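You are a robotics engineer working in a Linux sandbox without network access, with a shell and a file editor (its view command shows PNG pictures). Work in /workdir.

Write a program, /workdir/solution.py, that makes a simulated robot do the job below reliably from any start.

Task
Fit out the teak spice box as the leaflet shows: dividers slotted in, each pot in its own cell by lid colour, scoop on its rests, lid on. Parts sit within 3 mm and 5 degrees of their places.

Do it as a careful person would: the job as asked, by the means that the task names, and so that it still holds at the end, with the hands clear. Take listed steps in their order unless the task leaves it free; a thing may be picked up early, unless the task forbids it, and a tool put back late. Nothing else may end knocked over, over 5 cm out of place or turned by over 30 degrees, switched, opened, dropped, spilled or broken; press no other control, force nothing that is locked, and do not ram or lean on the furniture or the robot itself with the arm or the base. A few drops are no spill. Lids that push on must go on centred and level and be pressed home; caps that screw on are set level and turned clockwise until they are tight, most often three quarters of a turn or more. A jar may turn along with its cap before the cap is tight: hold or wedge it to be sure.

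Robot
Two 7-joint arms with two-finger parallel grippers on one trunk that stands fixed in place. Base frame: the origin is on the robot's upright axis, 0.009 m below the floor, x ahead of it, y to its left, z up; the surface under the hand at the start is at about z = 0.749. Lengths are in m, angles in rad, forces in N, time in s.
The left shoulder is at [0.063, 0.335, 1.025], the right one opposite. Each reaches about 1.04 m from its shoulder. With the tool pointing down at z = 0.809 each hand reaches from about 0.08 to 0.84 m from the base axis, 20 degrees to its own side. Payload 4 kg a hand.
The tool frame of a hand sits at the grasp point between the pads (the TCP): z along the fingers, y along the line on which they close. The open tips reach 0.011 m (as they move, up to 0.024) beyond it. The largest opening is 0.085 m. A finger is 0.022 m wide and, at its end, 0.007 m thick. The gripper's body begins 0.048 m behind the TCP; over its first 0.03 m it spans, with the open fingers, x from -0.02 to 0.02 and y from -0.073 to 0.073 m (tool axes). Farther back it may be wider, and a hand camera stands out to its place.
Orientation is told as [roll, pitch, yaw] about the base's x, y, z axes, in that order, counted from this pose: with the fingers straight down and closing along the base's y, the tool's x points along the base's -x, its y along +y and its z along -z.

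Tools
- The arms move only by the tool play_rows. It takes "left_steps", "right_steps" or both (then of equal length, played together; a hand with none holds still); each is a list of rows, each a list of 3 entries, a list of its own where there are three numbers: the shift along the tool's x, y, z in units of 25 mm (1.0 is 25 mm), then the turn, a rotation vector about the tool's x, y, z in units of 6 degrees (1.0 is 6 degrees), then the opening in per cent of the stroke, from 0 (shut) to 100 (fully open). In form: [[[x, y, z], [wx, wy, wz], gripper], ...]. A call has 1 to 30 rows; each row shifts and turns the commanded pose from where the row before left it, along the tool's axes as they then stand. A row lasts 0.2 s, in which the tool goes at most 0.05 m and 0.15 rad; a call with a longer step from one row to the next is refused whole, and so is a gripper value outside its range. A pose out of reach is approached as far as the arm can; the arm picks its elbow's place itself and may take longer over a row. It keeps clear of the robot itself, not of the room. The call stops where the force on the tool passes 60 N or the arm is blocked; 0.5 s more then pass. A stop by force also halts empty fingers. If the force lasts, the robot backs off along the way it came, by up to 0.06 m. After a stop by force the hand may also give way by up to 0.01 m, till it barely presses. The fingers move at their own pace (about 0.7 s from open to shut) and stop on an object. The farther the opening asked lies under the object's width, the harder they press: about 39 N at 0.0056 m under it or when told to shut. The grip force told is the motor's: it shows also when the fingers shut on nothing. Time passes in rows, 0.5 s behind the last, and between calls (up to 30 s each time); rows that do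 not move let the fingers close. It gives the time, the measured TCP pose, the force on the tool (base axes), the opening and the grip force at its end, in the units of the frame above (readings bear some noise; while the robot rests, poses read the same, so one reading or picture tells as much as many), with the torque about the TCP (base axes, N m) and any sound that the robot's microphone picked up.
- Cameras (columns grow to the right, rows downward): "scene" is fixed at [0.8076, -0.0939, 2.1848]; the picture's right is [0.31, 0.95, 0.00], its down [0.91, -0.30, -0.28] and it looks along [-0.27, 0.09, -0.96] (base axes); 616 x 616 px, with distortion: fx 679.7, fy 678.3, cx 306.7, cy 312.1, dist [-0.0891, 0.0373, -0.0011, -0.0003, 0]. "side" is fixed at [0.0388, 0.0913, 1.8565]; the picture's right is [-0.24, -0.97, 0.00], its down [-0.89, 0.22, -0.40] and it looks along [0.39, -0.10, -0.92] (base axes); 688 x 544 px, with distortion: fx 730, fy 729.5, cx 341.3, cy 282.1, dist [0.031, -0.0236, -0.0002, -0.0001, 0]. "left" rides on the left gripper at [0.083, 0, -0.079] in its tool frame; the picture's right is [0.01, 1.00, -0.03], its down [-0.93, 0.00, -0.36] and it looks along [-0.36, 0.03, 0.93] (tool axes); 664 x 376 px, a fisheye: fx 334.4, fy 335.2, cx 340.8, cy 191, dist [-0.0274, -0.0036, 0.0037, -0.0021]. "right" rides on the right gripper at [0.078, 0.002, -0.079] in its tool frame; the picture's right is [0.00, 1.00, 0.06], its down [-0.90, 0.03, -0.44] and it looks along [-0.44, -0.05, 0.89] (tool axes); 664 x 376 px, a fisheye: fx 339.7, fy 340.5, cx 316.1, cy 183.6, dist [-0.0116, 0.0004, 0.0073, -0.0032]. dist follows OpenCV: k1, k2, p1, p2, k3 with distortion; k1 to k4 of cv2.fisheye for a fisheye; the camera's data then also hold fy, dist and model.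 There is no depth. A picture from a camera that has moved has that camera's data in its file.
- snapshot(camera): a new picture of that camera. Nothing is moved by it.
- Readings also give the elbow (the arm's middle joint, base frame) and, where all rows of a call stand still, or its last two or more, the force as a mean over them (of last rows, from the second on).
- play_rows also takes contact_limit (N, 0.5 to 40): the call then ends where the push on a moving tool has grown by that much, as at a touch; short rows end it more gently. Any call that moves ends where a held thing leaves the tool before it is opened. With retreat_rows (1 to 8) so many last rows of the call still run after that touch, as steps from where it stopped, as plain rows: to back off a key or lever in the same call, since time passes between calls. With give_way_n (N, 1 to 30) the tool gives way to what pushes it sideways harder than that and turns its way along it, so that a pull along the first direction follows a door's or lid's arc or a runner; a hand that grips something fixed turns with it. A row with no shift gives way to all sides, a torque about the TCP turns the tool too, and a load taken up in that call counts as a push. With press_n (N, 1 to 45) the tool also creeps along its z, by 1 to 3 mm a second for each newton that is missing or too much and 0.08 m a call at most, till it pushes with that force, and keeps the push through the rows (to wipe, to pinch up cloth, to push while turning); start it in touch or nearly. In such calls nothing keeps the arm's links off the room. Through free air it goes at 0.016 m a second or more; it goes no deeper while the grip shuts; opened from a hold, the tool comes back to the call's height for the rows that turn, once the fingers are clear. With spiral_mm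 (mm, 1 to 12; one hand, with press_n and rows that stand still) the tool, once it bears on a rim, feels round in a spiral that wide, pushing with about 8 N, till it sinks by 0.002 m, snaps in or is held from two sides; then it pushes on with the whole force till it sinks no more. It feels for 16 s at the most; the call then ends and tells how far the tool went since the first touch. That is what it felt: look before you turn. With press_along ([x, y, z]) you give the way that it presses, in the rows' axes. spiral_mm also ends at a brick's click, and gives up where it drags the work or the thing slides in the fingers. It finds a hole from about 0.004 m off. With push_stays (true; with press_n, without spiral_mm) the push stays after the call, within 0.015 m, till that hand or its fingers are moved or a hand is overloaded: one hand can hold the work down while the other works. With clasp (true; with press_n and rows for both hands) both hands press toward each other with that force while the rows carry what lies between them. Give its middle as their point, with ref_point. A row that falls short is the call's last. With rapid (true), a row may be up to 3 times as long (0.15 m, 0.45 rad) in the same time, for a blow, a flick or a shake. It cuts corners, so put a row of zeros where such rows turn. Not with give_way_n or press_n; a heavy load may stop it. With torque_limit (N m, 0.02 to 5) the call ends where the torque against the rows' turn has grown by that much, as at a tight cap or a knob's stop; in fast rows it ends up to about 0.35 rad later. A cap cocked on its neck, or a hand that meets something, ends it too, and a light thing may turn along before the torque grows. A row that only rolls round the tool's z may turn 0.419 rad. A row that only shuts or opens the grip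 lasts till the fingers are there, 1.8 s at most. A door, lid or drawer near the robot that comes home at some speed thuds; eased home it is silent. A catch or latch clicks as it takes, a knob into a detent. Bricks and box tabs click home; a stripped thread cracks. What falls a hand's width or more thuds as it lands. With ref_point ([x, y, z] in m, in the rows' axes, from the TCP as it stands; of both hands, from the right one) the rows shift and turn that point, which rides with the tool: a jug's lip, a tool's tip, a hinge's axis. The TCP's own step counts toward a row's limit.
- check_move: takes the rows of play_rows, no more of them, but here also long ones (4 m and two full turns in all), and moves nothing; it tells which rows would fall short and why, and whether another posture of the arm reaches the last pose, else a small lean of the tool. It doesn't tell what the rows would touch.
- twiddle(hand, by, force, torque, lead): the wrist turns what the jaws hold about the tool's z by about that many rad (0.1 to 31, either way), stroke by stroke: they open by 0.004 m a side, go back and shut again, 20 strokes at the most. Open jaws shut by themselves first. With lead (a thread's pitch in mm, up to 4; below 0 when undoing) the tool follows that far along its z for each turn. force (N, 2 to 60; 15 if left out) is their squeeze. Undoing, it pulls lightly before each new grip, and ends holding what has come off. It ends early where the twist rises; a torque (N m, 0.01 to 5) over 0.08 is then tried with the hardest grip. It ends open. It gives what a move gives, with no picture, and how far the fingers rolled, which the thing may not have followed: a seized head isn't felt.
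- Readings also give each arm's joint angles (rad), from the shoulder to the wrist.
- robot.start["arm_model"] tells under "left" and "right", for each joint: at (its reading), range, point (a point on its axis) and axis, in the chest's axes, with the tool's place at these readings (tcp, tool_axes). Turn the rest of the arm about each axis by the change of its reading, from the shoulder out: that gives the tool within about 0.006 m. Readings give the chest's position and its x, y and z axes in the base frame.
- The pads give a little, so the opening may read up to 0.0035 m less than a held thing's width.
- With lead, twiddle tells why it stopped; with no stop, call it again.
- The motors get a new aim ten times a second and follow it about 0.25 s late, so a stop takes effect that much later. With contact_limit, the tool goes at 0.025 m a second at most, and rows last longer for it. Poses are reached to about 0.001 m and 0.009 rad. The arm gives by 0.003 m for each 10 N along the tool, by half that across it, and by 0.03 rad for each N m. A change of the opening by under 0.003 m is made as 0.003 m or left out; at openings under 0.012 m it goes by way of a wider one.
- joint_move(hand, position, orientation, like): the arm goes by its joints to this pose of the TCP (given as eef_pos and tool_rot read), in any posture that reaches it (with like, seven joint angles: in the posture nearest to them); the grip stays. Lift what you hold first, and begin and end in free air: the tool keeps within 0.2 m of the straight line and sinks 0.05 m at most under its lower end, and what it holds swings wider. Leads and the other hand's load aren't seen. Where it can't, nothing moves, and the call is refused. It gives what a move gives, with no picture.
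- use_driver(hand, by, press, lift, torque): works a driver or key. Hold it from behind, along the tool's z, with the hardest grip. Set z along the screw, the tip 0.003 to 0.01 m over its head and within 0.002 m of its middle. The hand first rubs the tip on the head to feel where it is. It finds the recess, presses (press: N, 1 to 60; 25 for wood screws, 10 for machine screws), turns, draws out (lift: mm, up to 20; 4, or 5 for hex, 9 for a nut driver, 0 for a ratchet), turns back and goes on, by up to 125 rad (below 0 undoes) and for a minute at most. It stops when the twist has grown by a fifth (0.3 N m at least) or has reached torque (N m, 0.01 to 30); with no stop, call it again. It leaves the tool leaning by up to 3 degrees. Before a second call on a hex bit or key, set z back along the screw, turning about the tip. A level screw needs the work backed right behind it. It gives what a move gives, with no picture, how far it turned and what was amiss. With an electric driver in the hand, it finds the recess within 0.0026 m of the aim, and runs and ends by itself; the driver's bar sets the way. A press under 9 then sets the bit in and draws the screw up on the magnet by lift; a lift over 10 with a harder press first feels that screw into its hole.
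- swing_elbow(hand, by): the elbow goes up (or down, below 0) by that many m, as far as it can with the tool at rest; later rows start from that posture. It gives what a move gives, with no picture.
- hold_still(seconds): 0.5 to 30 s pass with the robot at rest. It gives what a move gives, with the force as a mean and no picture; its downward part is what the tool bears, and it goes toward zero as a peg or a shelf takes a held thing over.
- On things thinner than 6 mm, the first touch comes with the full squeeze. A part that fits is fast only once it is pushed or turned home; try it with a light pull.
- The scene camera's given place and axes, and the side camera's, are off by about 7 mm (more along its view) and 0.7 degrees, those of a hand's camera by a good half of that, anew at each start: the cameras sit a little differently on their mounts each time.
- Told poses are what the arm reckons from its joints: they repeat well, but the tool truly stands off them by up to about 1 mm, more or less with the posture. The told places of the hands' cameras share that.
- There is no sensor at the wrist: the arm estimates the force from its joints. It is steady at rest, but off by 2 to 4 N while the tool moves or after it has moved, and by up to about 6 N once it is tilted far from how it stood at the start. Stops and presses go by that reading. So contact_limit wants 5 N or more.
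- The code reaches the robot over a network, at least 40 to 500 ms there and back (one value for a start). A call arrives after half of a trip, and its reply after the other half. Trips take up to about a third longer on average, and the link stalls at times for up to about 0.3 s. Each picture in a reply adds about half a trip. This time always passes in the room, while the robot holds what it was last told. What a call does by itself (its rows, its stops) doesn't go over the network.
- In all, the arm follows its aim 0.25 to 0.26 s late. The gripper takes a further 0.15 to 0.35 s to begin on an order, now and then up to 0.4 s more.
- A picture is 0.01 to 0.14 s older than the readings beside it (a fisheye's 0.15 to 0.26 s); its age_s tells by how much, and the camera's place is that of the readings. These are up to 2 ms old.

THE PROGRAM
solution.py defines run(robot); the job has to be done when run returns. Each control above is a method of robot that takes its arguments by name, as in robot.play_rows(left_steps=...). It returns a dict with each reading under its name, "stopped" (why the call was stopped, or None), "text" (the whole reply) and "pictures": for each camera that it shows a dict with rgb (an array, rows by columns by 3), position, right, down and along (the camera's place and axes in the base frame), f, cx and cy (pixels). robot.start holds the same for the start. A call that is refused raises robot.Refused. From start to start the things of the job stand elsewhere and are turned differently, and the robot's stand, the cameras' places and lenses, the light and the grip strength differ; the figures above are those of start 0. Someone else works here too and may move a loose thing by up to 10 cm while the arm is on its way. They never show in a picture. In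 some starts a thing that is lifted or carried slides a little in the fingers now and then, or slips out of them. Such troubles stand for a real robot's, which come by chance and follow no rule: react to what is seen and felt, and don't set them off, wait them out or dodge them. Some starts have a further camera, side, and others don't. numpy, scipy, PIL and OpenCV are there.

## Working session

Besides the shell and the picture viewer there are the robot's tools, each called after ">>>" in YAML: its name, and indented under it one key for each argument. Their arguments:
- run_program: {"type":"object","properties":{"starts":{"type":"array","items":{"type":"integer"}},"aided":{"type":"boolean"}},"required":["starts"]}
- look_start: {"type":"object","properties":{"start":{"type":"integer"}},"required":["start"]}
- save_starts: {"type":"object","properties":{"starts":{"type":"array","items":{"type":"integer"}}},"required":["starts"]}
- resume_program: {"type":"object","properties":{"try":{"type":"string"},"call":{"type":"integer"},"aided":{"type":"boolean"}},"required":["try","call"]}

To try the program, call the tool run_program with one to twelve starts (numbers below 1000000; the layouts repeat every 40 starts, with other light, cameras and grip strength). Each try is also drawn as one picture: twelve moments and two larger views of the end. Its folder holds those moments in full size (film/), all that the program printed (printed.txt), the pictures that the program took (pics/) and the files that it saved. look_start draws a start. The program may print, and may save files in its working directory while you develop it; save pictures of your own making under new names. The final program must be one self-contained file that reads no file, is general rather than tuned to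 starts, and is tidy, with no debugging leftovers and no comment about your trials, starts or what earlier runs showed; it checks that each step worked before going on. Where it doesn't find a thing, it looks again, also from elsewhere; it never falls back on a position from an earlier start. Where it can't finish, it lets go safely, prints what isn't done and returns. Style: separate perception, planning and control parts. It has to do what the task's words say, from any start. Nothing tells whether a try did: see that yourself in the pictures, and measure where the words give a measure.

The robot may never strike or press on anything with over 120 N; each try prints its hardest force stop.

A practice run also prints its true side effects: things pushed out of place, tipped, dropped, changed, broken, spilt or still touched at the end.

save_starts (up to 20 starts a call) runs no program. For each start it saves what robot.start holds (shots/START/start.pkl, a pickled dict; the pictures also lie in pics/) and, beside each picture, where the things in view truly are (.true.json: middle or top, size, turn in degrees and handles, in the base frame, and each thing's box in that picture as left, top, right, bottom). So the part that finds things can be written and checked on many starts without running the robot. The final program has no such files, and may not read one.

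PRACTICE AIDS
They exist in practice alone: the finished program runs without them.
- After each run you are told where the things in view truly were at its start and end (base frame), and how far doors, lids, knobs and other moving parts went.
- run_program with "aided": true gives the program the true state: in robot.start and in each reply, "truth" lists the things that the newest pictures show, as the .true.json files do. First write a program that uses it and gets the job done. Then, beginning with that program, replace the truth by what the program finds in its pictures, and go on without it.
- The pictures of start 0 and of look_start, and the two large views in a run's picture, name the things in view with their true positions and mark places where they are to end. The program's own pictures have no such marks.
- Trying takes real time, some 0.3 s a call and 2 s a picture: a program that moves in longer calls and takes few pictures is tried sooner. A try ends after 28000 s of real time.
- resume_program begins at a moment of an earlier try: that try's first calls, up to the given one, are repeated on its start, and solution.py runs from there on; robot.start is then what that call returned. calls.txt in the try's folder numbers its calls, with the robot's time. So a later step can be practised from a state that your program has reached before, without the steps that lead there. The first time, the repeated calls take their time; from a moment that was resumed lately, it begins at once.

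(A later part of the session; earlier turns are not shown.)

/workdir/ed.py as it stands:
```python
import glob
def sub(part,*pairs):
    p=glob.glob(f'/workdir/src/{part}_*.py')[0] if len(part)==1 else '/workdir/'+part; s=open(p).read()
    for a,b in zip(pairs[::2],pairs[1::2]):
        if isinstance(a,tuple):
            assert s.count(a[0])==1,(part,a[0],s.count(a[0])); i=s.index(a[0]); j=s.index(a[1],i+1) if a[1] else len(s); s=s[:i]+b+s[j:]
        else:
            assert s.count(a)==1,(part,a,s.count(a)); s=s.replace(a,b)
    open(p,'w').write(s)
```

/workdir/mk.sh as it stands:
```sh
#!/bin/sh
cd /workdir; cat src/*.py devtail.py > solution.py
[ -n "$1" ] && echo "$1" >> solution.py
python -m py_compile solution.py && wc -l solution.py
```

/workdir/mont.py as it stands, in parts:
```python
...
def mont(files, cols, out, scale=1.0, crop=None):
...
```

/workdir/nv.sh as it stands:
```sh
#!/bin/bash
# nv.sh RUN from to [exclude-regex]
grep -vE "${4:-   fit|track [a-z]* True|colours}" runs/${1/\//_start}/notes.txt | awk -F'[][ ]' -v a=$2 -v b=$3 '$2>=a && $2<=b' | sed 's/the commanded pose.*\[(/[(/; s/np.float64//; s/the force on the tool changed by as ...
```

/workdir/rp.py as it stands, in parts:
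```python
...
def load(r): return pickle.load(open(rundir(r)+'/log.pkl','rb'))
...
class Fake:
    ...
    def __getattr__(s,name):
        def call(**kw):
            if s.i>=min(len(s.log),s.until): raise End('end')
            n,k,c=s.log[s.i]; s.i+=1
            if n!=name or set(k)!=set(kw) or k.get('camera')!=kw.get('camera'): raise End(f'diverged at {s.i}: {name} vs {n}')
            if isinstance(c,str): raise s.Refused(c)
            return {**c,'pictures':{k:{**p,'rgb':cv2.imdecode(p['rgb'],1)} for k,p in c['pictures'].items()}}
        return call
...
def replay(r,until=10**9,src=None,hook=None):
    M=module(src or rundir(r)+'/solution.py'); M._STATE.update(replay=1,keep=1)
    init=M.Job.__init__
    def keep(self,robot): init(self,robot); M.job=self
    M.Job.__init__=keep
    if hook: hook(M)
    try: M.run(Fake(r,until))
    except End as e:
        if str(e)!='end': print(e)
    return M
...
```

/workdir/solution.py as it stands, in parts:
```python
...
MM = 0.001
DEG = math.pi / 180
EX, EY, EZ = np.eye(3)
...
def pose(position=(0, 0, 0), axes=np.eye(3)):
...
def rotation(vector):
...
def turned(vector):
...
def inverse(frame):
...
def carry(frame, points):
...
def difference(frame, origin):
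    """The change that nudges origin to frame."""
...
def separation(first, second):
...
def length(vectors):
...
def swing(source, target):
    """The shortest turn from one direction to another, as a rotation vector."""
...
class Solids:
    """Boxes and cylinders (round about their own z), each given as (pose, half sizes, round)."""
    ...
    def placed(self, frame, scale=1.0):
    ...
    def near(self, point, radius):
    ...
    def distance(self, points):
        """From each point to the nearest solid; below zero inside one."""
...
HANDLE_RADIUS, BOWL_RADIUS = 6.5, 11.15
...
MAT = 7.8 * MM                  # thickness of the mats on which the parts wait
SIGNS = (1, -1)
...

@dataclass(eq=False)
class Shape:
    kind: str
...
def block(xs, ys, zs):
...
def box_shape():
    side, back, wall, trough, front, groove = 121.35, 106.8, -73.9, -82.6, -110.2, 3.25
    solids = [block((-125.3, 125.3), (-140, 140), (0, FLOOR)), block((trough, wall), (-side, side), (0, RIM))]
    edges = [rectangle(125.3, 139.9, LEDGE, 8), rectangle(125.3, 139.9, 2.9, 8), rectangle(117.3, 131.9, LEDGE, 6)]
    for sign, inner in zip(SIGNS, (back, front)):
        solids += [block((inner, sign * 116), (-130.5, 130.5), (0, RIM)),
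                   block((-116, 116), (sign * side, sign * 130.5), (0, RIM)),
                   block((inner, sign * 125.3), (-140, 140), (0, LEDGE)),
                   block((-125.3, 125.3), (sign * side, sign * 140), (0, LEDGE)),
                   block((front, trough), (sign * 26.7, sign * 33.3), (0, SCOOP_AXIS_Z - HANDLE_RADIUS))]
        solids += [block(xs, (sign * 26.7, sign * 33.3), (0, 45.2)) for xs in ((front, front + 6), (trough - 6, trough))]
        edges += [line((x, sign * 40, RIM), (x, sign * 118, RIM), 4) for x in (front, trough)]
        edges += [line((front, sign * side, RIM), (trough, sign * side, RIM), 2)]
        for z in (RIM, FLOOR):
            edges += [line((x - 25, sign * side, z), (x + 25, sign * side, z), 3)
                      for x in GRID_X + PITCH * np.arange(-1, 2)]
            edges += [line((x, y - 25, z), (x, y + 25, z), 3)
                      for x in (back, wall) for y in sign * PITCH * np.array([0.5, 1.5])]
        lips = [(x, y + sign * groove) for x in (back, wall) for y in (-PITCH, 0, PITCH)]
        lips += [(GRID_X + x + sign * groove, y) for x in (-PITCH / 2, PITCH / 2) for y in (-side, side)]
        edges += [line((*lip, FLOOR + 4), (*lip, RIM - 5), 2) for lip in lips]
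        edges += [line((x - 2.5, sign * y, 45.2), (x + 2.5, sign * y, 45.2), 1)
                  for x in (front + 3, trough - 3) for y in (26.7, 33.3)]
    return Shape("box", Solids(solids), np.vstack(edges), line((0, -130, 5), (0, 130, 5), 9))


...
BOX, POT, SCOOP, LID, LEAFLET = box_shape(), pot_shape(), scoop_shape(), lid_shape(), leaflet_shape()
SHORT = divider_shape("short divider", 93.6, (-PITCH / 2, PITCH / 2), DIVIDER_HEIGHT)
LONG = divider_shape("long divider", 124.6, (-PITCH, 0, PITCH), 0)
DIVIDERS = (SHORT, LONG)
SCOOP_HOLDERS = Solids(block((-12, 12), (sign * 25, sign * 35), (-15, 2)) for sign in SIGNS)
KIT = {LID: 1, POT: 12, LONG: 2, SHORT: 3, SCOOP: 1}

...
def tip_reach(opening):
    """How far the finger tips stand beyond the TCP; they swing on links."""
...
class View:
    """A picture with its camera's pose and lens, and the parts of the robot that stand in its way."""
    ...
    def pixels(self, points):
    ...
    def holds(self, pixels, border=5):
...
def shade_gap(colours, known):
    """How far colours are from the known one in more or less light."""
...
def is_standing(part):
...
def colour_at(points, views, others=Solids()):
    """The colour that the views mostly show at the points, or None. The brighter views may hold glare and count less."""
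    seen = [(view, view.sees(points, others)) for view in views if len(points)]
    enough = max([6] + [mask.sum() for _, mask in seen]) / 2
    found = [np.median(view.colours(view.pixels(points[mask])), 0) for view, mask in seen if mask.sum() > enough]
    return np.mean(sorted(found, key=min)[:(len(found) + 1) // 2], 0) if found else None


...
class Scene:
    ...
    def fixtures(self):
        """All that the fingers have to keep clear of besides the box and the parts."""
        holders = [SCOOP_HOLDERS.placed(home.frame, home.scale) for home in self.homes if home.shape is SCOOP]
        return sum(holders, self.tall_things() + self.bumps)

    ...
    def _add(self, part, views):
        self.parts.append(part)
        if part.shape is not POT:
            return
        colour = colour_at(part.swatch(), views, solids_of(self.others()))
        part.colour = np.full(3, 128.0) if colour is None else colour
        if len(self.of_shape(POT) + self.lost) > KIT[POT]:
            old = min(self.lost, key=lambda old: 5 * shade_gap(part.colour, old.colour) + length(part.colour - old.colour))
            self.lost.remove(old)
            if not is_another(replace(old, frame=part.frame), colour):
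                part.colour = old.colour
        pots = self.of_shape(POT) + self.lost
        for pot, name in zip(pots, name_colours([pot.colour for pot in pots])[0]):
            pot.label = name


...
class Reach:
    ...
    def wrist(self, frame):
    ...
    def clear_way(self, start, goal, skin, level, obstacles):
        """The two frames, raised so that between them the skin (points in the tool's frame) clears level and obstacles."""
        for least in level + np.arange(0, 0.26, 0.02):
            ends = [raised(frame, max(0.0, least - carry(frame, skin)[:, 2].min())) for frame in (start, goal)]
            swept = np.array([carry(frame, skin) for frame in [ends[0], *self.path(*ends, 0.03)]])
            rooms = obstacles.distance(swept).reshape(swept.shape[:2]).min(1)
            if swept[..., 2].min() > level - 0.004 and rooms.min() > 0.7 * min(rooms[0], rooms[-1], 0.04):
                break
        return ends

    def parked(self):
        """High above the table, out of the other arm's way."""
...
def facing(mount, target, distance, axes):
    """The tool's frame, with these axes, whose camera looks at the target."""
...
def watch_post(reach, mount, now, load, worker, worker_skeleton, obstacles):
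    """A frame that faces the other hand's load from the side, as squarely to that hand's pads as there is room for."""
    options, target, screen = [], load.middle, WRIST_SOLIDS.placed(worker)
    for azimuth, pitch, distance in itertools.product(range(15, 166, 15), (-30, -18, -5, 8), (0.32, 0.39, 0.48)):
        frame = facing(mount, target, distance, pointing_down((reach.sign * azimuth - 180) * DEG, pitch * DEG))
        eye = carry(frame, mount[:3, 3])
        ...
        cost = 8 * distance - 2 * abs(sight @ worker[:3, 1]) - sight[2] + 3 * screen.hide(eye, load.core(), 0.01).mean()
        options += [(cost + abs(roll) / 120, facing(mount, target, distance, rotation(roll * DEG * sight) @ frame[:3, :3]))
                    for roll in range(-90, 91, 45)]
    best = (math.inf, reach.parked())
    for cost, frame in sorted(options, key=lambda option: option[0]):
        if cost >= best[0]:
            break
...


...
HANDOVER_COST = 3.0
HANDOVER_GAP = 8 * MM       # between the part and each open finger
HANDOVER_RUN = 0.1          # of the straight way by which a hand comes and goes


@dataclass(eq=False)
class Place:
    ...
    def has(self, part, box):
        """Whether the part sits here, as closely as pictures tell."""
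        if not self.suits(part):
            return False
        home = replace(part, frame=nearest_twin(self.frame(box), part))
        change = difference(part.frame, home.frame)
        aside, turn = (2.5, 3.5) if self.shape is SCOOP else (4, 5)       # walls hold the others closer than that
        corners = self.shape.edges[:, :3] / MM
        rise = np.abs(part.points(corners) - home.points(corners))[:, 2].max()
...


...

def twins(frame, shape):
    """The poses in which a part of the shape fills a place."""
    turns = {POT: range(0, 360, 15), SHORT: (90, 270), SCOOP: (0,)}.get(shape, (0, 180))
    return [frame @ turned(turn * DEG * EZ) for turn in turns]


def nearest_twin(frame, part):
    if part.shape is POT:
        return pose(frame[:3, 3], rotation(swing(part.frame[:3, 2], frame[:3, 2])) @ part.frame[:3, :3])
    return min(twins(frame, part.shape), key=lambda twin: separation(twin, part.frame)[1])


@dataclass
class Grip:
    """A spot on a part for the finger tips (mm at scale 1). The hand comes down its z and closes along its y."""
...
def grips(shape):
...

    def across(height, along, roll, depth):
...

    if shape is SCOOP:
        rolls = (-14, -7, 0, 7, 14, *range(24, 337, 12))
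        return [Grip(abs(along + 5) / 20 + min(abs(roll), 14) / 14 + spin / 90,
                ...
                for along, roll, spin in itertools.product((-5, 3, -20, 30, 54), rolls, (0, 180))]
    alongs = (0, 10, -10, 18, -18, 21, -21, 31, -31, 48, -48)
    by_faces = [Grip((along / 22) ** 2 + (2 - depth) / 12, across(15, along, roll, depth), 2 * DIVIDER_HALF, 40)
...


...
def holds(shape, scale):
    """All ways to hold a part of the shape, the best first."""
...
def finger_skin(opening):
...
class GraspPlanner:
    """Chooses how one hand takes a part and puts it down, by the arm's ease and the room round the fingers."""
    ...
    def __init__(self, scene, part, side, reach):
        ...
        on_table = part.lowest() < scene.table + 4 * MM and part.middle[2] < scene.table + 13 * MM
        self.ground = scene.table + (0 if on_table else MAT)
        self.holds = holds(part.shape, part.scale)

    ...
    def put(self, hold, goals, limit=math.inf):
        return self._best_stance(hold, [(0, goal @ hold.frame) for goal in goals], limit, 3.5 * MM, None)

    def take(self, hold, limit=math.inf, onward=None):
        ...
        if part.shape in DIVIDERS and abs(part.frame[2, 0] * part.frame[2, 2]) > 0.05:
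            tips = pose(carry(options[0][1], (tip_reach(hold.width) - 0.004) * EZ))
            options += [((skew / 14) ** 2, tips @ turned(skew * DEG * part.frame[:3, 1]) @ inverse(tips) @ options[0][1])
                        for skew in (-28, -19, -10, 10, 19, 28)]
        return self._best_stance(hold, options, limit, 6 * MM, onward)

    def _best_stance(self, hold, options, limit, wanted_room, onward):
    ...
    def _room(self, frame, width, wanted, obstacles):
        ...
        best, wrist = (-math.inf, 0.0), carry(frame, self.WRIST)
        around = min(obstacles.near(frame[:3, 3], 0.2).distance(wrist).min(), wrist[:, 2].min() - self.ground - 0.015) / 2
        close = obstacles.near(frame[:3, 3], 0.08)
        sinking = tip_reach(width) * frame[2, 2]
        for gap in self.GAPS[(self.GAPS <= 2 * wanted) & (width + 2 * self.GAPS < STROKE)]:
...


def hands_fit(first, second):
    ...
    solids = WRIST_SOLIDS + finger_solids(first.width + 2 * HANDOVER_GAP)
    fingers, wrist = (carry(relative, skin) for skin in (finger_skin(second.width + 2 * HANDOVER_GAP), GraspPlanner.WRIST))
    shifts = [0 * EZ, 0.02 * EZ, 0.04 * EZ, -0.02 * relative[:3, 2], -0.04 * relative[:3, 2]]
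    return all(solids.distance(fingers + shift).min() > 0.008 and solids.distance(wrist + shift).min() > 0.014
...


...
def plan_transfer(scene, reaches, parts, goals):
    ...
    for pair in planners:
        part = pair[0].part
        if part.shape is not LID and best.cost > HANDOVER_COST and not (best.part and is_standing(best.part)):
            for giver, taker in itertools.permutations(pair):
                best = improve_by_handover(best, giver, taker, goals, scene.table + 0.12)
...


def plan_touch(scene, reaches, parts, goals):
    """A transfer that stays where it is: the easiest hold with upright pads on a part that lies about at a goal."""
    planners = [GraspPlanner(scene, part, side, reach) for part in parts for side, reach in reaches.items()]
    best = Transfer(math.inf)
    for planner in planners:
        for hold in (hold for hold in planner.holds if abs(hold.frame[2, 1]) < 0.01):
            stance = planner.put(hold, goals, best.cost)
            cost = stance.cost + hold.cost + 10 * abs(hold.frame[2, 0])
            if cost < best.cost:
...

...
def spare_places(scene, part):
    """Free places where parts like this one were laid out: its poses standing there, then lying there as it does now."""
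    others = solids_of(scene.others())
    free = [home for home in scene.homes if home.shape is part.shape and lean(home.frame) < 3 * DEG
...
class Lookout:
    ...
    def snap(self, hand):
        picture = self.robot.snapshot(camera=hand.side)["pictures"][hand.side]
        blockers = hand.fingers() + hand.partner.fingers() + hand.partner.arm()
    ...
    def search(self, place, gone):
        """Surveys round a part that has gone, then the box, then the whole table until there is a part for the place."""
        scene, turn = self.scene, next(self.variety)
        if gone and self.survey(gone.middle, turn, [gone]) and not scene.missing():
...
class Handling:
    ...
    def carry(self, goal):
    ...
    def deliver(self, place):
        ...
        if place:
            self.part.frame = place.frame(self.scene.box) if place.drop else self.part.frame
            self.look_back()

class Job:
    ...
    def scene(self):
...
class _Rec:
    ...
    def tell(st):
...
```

View /workdir/v/a.png

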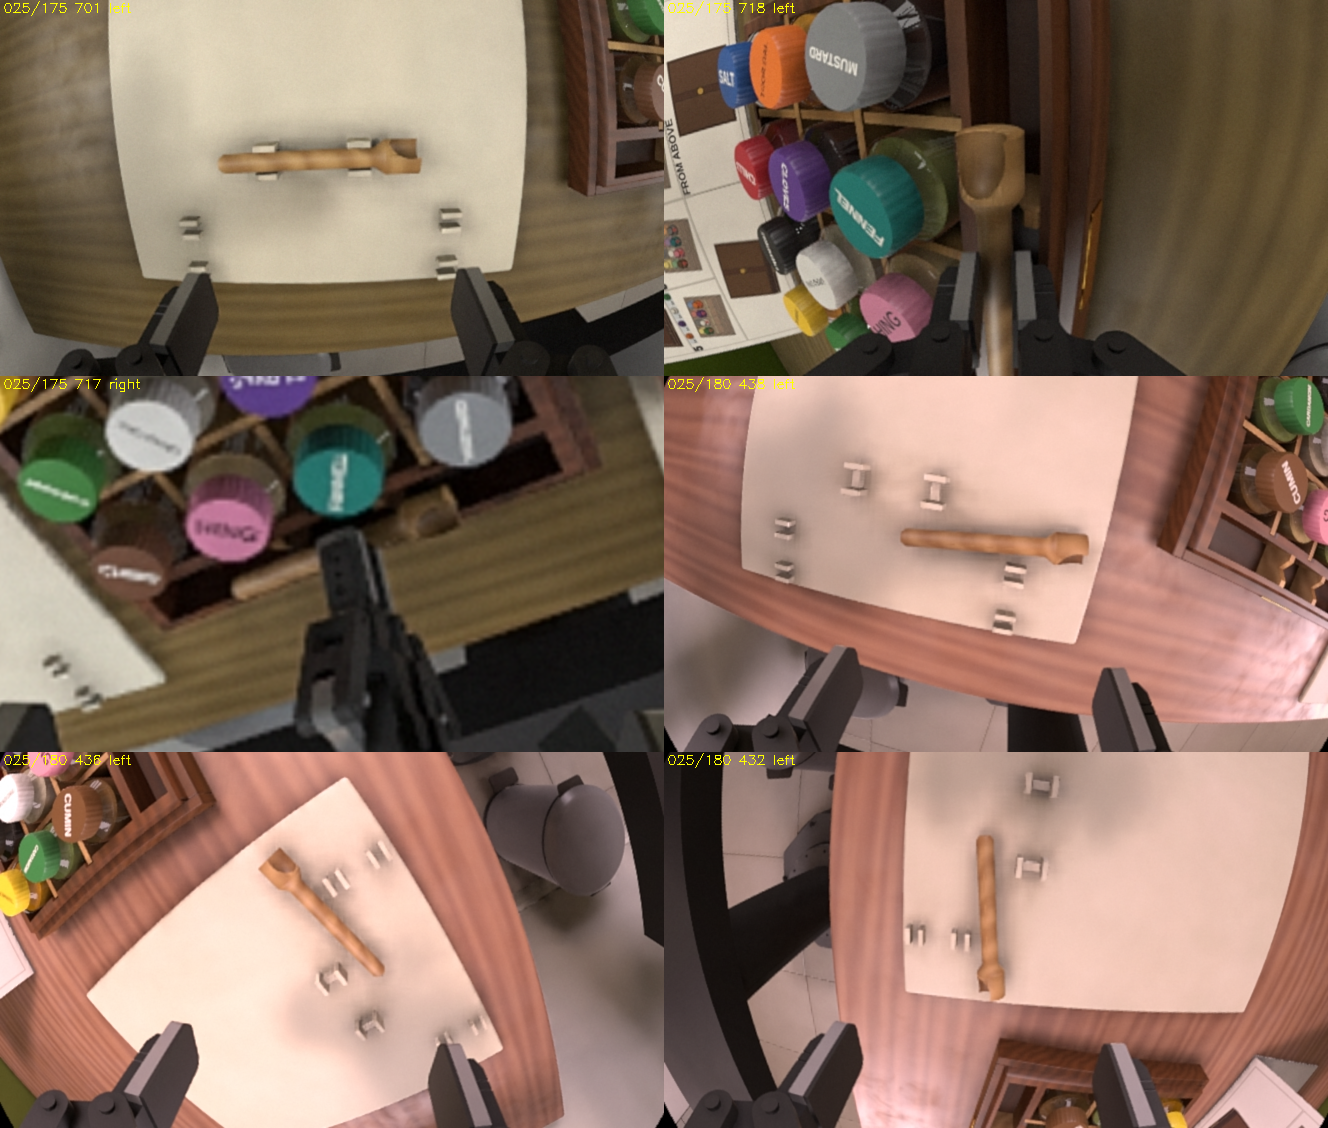

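```bash
cd /workdir && ./nv.sh 025/175 88 135 "fit box|colours" | awk '/fit short/{n++; if (n%3!=1) next} {print}' | head -24; ./nv.sh 025/175 150 690 | grep -E "add |MEETING|PRINT|SHORT|REFUSED|TEXT|take cost [2-9]" | sed 's/x \[.*//' ; echo; ./nv.sh 025/149 350 470 | grep -E "add |MEETING|PRINT|SHORT|REFUSED|TEXT|take cost|STOP|lose" | sed 's/x \[.*//'; cat > rolls.sh <<'E'
#!/bin/bash
for d in runs/$1_*; do echo -n "${d##*start}: "; awk '/===== scoop/{f=1} /===== lid/{f=0} f' $d/notes.txt | awk '/inserted/{g=1} g' | grep -E "track  True scoop|inserted" | awk '{ if ($0 ~ /inserted/) {printf "| "; s=0; last=""; next}; c=$1; sub(/.*moved/,""); gsub(/[\[\]]/,""); s+=$5; if (c==last) printf "%.0f ", s; last=c} END {print ""}' | cut -c1-200; done
E
chmod +x rolls.sh; ./rolls.sh 025
```

```text
[89 218s] STOP stopped in row 14 (right hand): contact; [('right', [-4.0, 1.4, -0.5])]
[92 220s] fit short divider sup 0.47 0.41/35 0.49/46 moved [ 0.05 -0.29 -0. 0.05 -0.43 -0.08]
[93 222s] SHORT right [ 1.26 -0.6 0.78 0.2 -1.04 -0.45] [ 0.5 -0.01 0.83] [ 0.39 1.41 -0.36 0.33 -0.07 2.05 -0.63]
[95 222s] fit short divider sup 0.76 0.69/37 0.76/44 moved [ 0.05 0.6 -0.06 0.01 -0.12 -0.04]
[97 224s] TEXT right hand out of reach, approached as far as the arm can: row 3 (row 3: joint 6 at its end (1 is at the shoulder); short by 0.003 m and 0.017 rad)
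[100 229s] fit short divider sup 0.71 0.54/15 0.74/23 moved [-0.48 0.45 -0.12 0.13 0.33 -0.02]
[100 229s] inserted [ 0.29 0.29 -0.1 0.17 0.12 0.19] force [-1.2, 0.9, 3.3] width 4.8
[103 233s] TEXT right hand out of reach, approached as far as the arm can: row 2 (row 2: joint 6 at its end (1 is at the shoulder); short by 0.019 m and 0.017 rad)
[103 233s] SHORT right [ 2.8 -0.6 -29. 0.46 -0.94 -0.82] [ 0.5 -0.01 0.85] [ 0.39 1.41 -0.3 0.33 -0.12 2.05 -0.61]
[105 233s] track True short divider sup 0.82 0.80/40 0.78/40 moved [ 0.21 1.75 0.09 4.23 -0.16 0.06]
[105 233s] track True short divider sup 0.82 0.80/40 0.78/40 moved [-0. 0.33 0.04 0.75 -0.03 0.01]
[105 233s] PRINT middle short divider: it does not sit in its place
[105 233s] lose short divider 
[105 233s] survey [ 0.49 -0.01 0.76] cpu 37
[118 268s] track True box sup 0.70 0.65/164 0.70/176 0.71/172 0.69/186 moved [0.05 0.6 0.23 0. 0. 0.03]
[118 268s] track yellow True pot sup 0.74 0.70/60 0.57/30 0.77/99 0.00/0 moved [-0.05 -1.25 -0.26 -0.95 0.25 0. ]
[118 268s] track teal True pot sup 0.69 0.64/77 0.74/99 0.65/99 0.00/0 moved [-0.27 -0.84 0.3 -1.03 0.33 -0.04]
[118 268s] track green True pot sup 0.74 0.69/97 0.76/99 0.72/99 0.00/0 moved [ 0.19 -0.89 0.14 -0.96 -0.26 -0.06]
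[118 268s] lead short divider 0.87 ((0.85), 168, 0.0) [487. -8.2 755.4] lean 0.8 x [0.04 1. 0.01] z [ 0. -0.01 1. ]
[118 268s] lead short divider 0.75 ((0.85), 112, 0.0) [483.6 -66.1 755.6] lean 4.2 x [ 0.04 1. -0.07] z [0. 0.07 1. ]
[118 268s] inspect [ 0.49 -0.01 0.76] short divider
[124 295s] track True box sup 0.67 0.67/139 0.69/161 0.63/144 moved [-0.02 -0.14 0.18 0.01 -0.02 0.01]
[124 295s] add short divider 0.69 ((0.77), 120, 0.0) [487. -8.3 755.8] lean 0.4 x [0.04 1. 0.01] z [ 0. -0.01 1. ] None
[124 295s] RESULT middle short divider [ 0.92 -0.13 0.27 0.41 0.09 0.19]
[161 405s] PRINT back long divider: it is not between the fingers
[176 461s] add long divider 0.81 ((0.81), 235, 0.0) [373.3 299.3 751. ] lean 71.9 
[204 576s] take cost 8.17: left cost 2.38 gap 6.0 yaw -87 tilt 3 hold [19.37 28.31 13.7 ] -> right cost 0.11 gap 6.0 yaw -92 tilt 10 hold [ -0. -22.38 37.3 ] MEETING [0.45 0.01 0.88]
[210 622s] SHORT left [ 3.37 -0.12 -6.28 0.08 0.46 -0.5 ] [0.37 0.33 0.81] [ 0.83 0.69 1.11 2.33 -1. 0.7 -0.6 ]
[211 624s] PRINT front long divider: it is not between the fingers
[226 685s] add long divider 0.77 ((0.77), 240, 0.0) [376.1 299.6 747.9] lean 90.1 
[228 721s] take cost 8.72: left cost 1.18 gap 4.0 yaw -264 tilt 3 hold [22.57 28.31 13.7 ] -> right cost 0.11 gap 6.0 yaw -92 tilt 10 hold [ -0. -22.38 37.3 ] MEETING [0.45 0.01 0.88]
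[368 1020s] PRINT orange pot: it is not between the fingers
[386 1082s] add pot 0.75 ((0.73), 285, 0.0) [505.4 396.6 768.5] lean 0.9 
[484 1276s] PRINT grey pot: it is not between the fingers
[499 1331s] add pot 0.73 ((0.71), 284, 0.0) [530.8 225.5 768.7] lean 0.6 
[499 1331s] add pot 0.62 ((0.6), 240, 0.0) [625.5 263.2 769. ] lean 0.3 
[499 1331s] add pot 0.56 ((0.56), 259, 0.0) [557.4 186.2 764.4] lean 90.8 
[501 1356s] take cost 6.40: left cost 2.26 gap 12.0 yaw -169 tilt 25 hold [12.07 -0. 10.19] -> right cost 0.02 gap 6.0 yaw -152 tilt 10 hold [ 2.96 0. 67.03] MEETING [0.44 0.03 0.87]
[590 1555s] PRINT brown pot: it is not between the fingers
[619 1655s] add pot 0.66 ((0.66), 285, 0.0) [488.7 155.9 762.4] lean 94.0 
[623 1693s] take cost 3.69: right cost 0.12 gap 12.0 yaw -68 tilt 3 hold [10.63 0. 15.53] -> left cost 0.02 gap 6.0 yaw -212 tilt 10 hold [ 2.96 0. 67.03] MEETING [ 0.44 -0.03 0.87]
[633 1723s] PRINT brown pot: it is not between the fingers
[649 1781s] add pot 0.56 ((0.56), 251, 0.0) [352.8 343.7 763.6] lean 88.8 
[651 1808s] take cost 3.58: left cost 0.00 gap 12.0 yaw -167 tilt 3 hold [10.63 0. 15.53] -> right cost 0.02 gap 6.0 yaw -137 tilt 10 hold [ 2.96 0. 67.03] MEETING [0.44 0.03 0.87]

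[352 818s] PRINT grey pot: it is not between the fingers
[352 818s] lose pot grey
[367 879s] add pot 0.74 ((0.74), 238, 0.0) [710. 243.4 763.6] lean 90.1 
[373 920s] take cost 3.25: right cost 0.86 gap 12.0 yaw -112 tilt 59 hold [-8.59 0. 65.75] -> right cost 0.45 gap 6.0 yaw -277 tilt 30 hold [-8.59 0. 65.75] 
[400 992s] take cost 0.46: left cost 0.07 gap 12.0 yaw -195 tilt 20 hold [ 5.88 0. 66.19] -> left cost 0.06 gap 6.0 yaw -217 tilt 20 hold [ 5.88 0. 66.19] 
[421 1036s] take cost 0.15: left cost 0.05 gap 12.0 yaw -180 tilt 10 hold [ 2.98 0. 65.89] -> left cost 0.02 gap 6.0 yaw -217 tilt 10 hold [ 2.98 0. 65.89] 
[424 1044s] STOP stopped in row 13 (left hand): contact; [('left', [-1.0, -0.6, 2.9])]
[427 1049s] PRINT pink pot: the fingers met something on their way down
[427 1049s] lose pot pink
[447 1118s] add pot 0.77 ((0.75), 286, 0.0) [765.4 399. 767.9] lean 1.3 
[451 1138s] take cost 0.13: left cost 0.03 gap 12.0 yaw -180 tilt 10 hold [ 2.98 0. 65.89] -> left cost 0.02 gap 6.0 yaw -217 tilt 10 hold [ 2.98 0. 65.89] 
149: | 34 32 32 29 26 23 21 15 7 4 2 
164: | 5 -1 
165: | 4 -3 
168: | -19 -3 
169: | -5 -7 -1 
172: | -7 -11 -4 -2 
175: | | | | | | | | | 
177: | -11 -7 -5 6 2 
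180: 
183: | -13 -8 -8 -4 -11 7 -7 -5 -13 4 -0 
184: | 16 3 -2 
185: | -10 -9 -5 10 4 -0 
```

```bash
cd /workdir && ./nv.sh 025/175 47 89 "fit box|colours|add pot" | awk '/fit short/{n++; if (n%3!=0) next} {print}' | sed 's/x \[.*//' | tail -17;  python jl.py 025/175 80 89 | sed 's/  */ /g' | cut -c1-200; ./nv.sh 025/175 204 211;  python tl.py 025/175 207 211 | cut -c1-100
```

```text
[47 121s] ===== right short divider
[50 142s] track True short divider sup 0.77 0.77/61 moved [ 0.37 -0.16 0.49 -0. 0.05 0.02]
[50 142s] take cost 1.52: right cost 1.11 gap 9.0 yaw -91 tilt 20 hold [ 0. 6.3 37.54] -> right cost 0.09 gap 6.0 yaw -182 tilt 20 hold [ 0. 6.3 37.54] 
[54 155s] width 4.8 of 4.8 err [-0.12 -0.18 0.33 -0.15 0.12 -0.05] force [0.5, 1.2, -1.5]
[60 165s] fit short divider sup 0.73 0.73/31 0.68/45 moved [ 0.08 0.15 0.65 0.13 0.07 -0.31]
[65 172s] fit short divider sup 0.70 0.67/21 0.64/20 moved [-0.65 -0.12 0.32 -0.27 0.26 -0.32]
[65 172s] inserted [-0.25 -0.28 -0.24 -0.7 0.03 -0.01] force [-0.8, 2.3, 2.6] width 4.8
[70 177s] track True short divider sup 0.77 0.71/40 0.77/42 moved [ 0.47 0.1 -0.09 0.82 -0.1 -0.03]
[70 177s] track True short divider sup 0.77 0.71/40 0.77/42 moved [-0.02 0.09 -0.04 0.2 -0.03 -0.01]
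[70 177s] RESULT right short divider [ 0.18 -0.55 -0.37 0.32 -0.1 -0.05]
[70 177s] ===== middle short divider
[73 187s] track True short divider sup 0.75 0.75/61 moved [ 0.31 -0.18 0.54 -0.09 -0.15 0.11]
[73 187s] take cost 2.25: right cost 1.35 gap 12.0 yaw -91 tilt 30 hold [ 0. 9.2 37.01] -> right cost 0.16 gap 6.0 yaw -182 tilt 30 hold [ 0. 9.2 37.01] 
[77 200s] width 4.8 of 4.8 err [-0.9 -0.02 0.43 -0.02 0.03 0.2 ] force [-1.1, 0.6, 0.4]
[83 210s] fit short divider sup 0.77 0.69/37 0.80/41 moved [-0.41 0.1 -7.59 -0.33 -4.8 0.16]
[86 212s] fit short divider sup 0.75 0.70/37 0.75/46 moved [-0.54 0.13 -0.34 -0.05 0.02 -0.01]
[89 218s] STOP stopped in row 14 (right hand): contact; [('right', [-4.0, 1.4, -0.5])]
80 play_ r 19 [ 0.496 -0.009 0.851] [ 0. -0.52 3.1 ] q [ 0.37 1.11 -0.35 0.81 0.01 1.68 -0.65] el [ 0.41 -0.2 1.21] 
81 play_ r 5 [ 0.495 -0.009 0.82 ] [ 0. -0.52 3.1 ] q [ 0.37 1.14 -0.34 0.84 0.01 1.62 -0.63] el [ 0.42 -0.2 1.2 ] 
84 play_ r 4 [ 0.499 -0.009 0.827] [-0.01 -0.6 3.11] q [ 0.37 1.22 -0.35 0.68 -0.01 1.77 -0.62] el [ 0.43 -0.19 1.17] 
87 play_ r 3 [ 0.5 -0.009 0.825] [-0.01 -0.6 3.11] q [ 0.37 1.23 -0.35 0.68 -0.01 1.77 -0.61] el [ 0.43 -0.19 1.17] 
88 play_ r 4 [ 0.499 -0.009 0.819] [ 0. -0.61 3.1 ] q [ 0.38 1.24 -0.35 0.67 -0.01 1.77 -0.62] el [ 0.43 -0.19 1.17] 
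89 play_ r 18 [ 0.498 -0.009 0.8 ] [-0.01 -0.61 3.1 ] q [ 0.37 1.25 -0.34 0.71 -0.01 1.72 -0.61] el [ 0.43 -0.19 1.16] STOP
[204 576s] take cost 8.17: left cost 2.38 gap 6.0 yaw -87 tilt 3 hold [19.37 28.31 13.7 ] -> right cost 0.11 gap 6.0 yaw -92 tilt 10 hold [ -0. -22.38 37.3 ] MEETING [0.45 0.01 0.88]
[208 618s] width 16.0 of 27.4 err [-1.39 -0.52 6.08 -0.43 -0.39 0.52] force [-5.0, -0.6, 17.5]
[210 622s] SHORT left [ 3.37 -0.12 -6.28 0.08 0.46 -0.5 ] [0.37 0.33 0.81] [ 0.83 0.69 1.11 2.33 -1. 0.7 -0.6 ]
[211 624s] PRINT front long divider: it is not between the fingers
[211 624s] lose long divider 
[211 624s] survey [0.37 0.3 0.75] cpu 214
207 play_ l 13 615.4 [0.371, 0.326, 0.7721] 0.0396 [-0.1, 1.5, 1.3] []
208 play_ l 2 617.9 [0.3696, 0.3256, 0.7778] 0.016 [-5.0, -0.6, 17.5] []
209 play_ l 2 620.6 [0.3684, 0.3261, 0.779] 0.0392 [-0.2, 0.9, 0.1] []
210 play_ l 7 622.5 [0.3706, 0.3259, 0.8027] 0.0392 [0.4, 0.6, -2.0] []
211 play_ l 5 624.1 [0.3667, 0.3253, 0.8483] 0.0392 [0.0, 1.0, -1.0] []
```

```bash
cd /workdir && python - <<'E'
from ed import sub
sub('b','''SCOOP_HOLDERS = Solids(block((-12, 12), (sign * 25, sign * 35), (-15, 2)) for sign in SIGNS)
''','''HOLDERS = {shape: Solids(block((-half, half), (sign * along - 5, sign * along + 5), heights) for sign in SIGNS)
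           for shape, half, along, heights in ((SCOOP, 12, 30, (-15, 2)), (LONG, 7, 83, (0, 13)),
                                               (SHORT, 7, 62, (0, 13)))}
''','''        solids += [block(xs, (sign * 26.7, sign * 33.3), (0, 45.2)) for xs in ((front, front + 6), (trough - 6, trough))]
''','''        solids += [block((x, x + 6), (sign * 26.7, sign * 33.3), (0, 45.2)) for x in (front, trough - 6)]
''')
sub('e','''        holders = [SCOOP_HOLDERS.placed(home.frame, home.scale) for home in self.homes if home.shape is SCOOP]
''','''        holders = [HOLDERS[home.shape].placed(home.frame, home.scale) for home in self.homes
                   if home.shape in HOLDERS and is_standing(home)]
''','''    """The colour that the views mostly show at the points, or None. The brighter views may hold glare and count less."""
''','''    """The colour that the views mostly show at the points, or None. Brighter views may hold glare and count less."""
''','''            old = min(self.lost, key=lambda old: 5 * shade_gap(part.colour, old.colour) + length(part.colour - old.colour))
''','''            old = min(self.lost,
                      key=lambda old: 5 * shade_gap(part.colour, old.colour) + length(part.colour - old.colour))
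''')
sub('f','''        """The two frames, raised so that between them the skin (points in the tool's frame) clears level and obstacles."""
''','''        """Both frames, raised so that on the way the skin (points in the tool's frame) clears level and obstacles."""
''',('''        options += [(cost + abs(roll) / 120''','''    best = (math.inf, reach.parked())
    for cost, frame in sorted(options'''),'''        for roll in range(-90, 91, 45):
            axes = rotation(roll * DEG * sight) @ frame[:3, :3]
            options.append((cost + abs(roll) / 120, facing(mount, target, distance, axes)))
''')
sub('g',('''        home = replace(part, frame=nearest_twin(self.frame(box), part))
        change''','''        corners = self.shape'''),'''        if self.shape is SCOOP:
            home, aside, turn = replace(part, frame=self.frame(box)), 2.5, 3.5
        else:       # once these are down in their places, walls hold them closer than pictures tell
            home, aside, turn = replace(part, frame=nearest_twin(self.frame(box), part)), 4, 8
        change = difference(part.frame, home.frame)
''','''        """Whether the part sits here, as closely as pictures tell."""
''','''        """Whether the part sits here."""
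''',('''def twins(frame, shape):''','''@dataclass
class Grip:'''),'''def twins(frame, shape):
    """The poses in which a part of the shape goes into a place. The scoop can be turned upright once it is there."""
    turns = {POT: range(0, 360, 15), SHORT: (90, 270), SCOOP: range(0, 360, 10)}.get(shape, (0, 180))
    return [frame @ turned(turn * DEG * ROUND_ABOUT.get(shape, EZ)) for turn in turns]


def nearest_twin(frame, part):
    if part.shape in ROUND_ABOUT:
        axes, axis = part.frame[:3, :3], ROUND_ABOUT[part.shape]
        return pose(frame[:3, 3], rotation(swing(axes @ axis, frame[:3, :3] @ axis)) @ axes)
    return min(twins(frame, part.shape), key=lambda twin: separation(twin, part.frame)[1])


''','''HANDOVER_RUN = 0.1          # of the straight way by which a hand comes and goes
''','''HANDOVER_RUN = 0.1          # of the straight way by which a hand comes and goes
ROUND_ABOUT = {POT: EZ, SCOOP: EY}
''',('''        rolls = (-14, -7, 0''','''    alongs = (0, 10'''),'''        return [Grip(abs(along + 5) / 20 + abs(roll) / 40 + spin / 90,
                     across(0, along, roll, 4.5), 2 * HANDLE_RADIUS, 20, (spin,))
                for along, roll, spin in itertools.product((-5, 3, -20, 54), range(-180, 180, 10), (0, 180))]
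''','''        self.ground = scene.table + (0 if on_table else MAT)
''','''        self.ground = scene.table + (0 if on_table else MAT) + (1.5 * MM if part.shape is SCOOP else 0)
''','''        return self._best_stance(hold, [(0, goal @ hold.frame) for goal in goals], limit, 3.5 * MM, None)
''','''        frames = np.reshape(goals, (-1, 4, 4)) @ hold.frame
        if self.part.shape is SCOOP:        # only upright pads get close enough to its rests
            frames = frames[np.abs(frames[:, 2, 1]) < 0.05]
        return self._best_stance(hold, [(0, frame) for frame in frames], limit, 3.5 * MM, None)
''',('''            tips = pose(carry(options[0][1]''','''        return self._best_stance(hold, options, limit, 6'''),'''            square = options[0][1]
            tips = pose(carry(square, (tip_reach(hold.width) - 0.004) * EZ))
            options += [((skew / 14) ** 2, tips @ turned(skew * DEG * part.frame[:3, 1]) @ inverse(tips) @ square)
                        for skew in (-28, -19, -10, 10, 19, 28)]
''','''        around = min(obstacles.near(frame[:3, 3], 0.2).distance(wrist).min(), wrist[:, 2].min() - self.ground - 0.015) / 2
''','''        around = min(obstacles.near(frame[:3, 3], 0.2).distance(wrist).min(),
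                     wrist[:, 2].min() - self.ground - 0.015) / 2
''','''    fingers, wrist = (carry(relative, skin) for skin in (finger_skin(second.width + 2 * HANDOVER_GAP), GraspPlanner.WRIST))
''','''    fingers, wrist = carry(relative, finger_skin(second.width + 2 * HANDOVER_GAP)), carry(relative, GraspPlanner.WRIST)
''','''        if part.shape is not LID and best.cost > HANDOVER_COST and not (best.part and is_standing(best.part)):
''','''        is_settled = best.cost <= HANDOVER_COST or (best.part and is_standing(best.part))
        if pair[0].part.shape in (POT, *DIVIDERS) and not is_settled:
''','''        part = pair[0].part
''','',('''    """A transfer that stays where it is''','''    planners = [GraspPlanner(scene, part, side, reach) for part in parts'''),'''    """A transfer that stays where it is: the easiest upright hold on a part that lies about at a goal."""
''','''        for hold in (hold for hold in planner.holds if abs(hold.frame[2, 1]) < 0.01):
            stance = planner.put(hold, goals, best.cost)
''','''        for hold in planner.holds:
            stance = planner.put(hold, goals[:1], best.cost)
''','''    """Free places where parts like this one were laid out: its poses standing there, then lying there as it does now."""
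''','''    """Free places where such parts were laid out: the part's poses standing there, then lying there as it does now."""
''')
sub('i','''        """Surveys round a part that has gone, then the box, then the whole table until there is a part for the place."""
''','''        """Surveys round a part that has gone, then the whole table until there is a part for the place."""
''')
sub('j','''            self.part.frame = place.frame(self.scene.box) if place.drop else self.part.frame
''','''            if place.drop:
                self.part.frame = nearest_twin(place.frame(self.scene.box), self.part)
''')
E
./mk.sh; cat > q.py <<'E'
from rp import *
M=replay('025/175',48,src='solution.py'); sc=M.job.scene; L=load('025/175')[1]; ims=[]
for n in (701,698):
    p=dict(L[n-1][2]['pictures']['left']); p['rgb']=cv2.imdecode(p['rgb'],1); v=M.View(p,'left',M.Solids(),M.job.hands['left'].correction); ims.append((v,p))
n=[i for i in range(125,135) if L[i-1][0]=='snapshot'][0]; p=dict(L[n-1][2]['pictures']['right']); p['rgb']=cv2.imdecode(p['rgb'],1); ims.append((M.View(p,'right',M.Solids(),M.job.hands['right'].correction),p))
out=[]
for v,p in ims:
    P=np.vstack([M.carry(f,np.array(list(M.itertools.product((-1,1),repeat=3)))*h) for f,h,_ in sc.fixtures().items if h.max()<.02]); px=v.pixels(P); px=px[v.holds(px)]
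    c=(px.min(0)+px.max(0))/2; z=min(640/np.ptp(px[:,0]),350/np.ptp(px[:,1]))
    im=cv2.warpAffine(p['rgb'][...,::-1].copy(),np.array([[z,0,332-z*c[0]],[0,z,188-z*c[1]]]),(664,376),flags=cv2.INTER_CUBIC)
    for q in (px-c)*z+[332,188]: cv2.circle(im,tuple(np.int32(q)),1,(0,0,255),-1)
    out.append(im)
mont(out[::2],2,'v/a.png')
E
python q.py
```

```text
2396 solution.py
```

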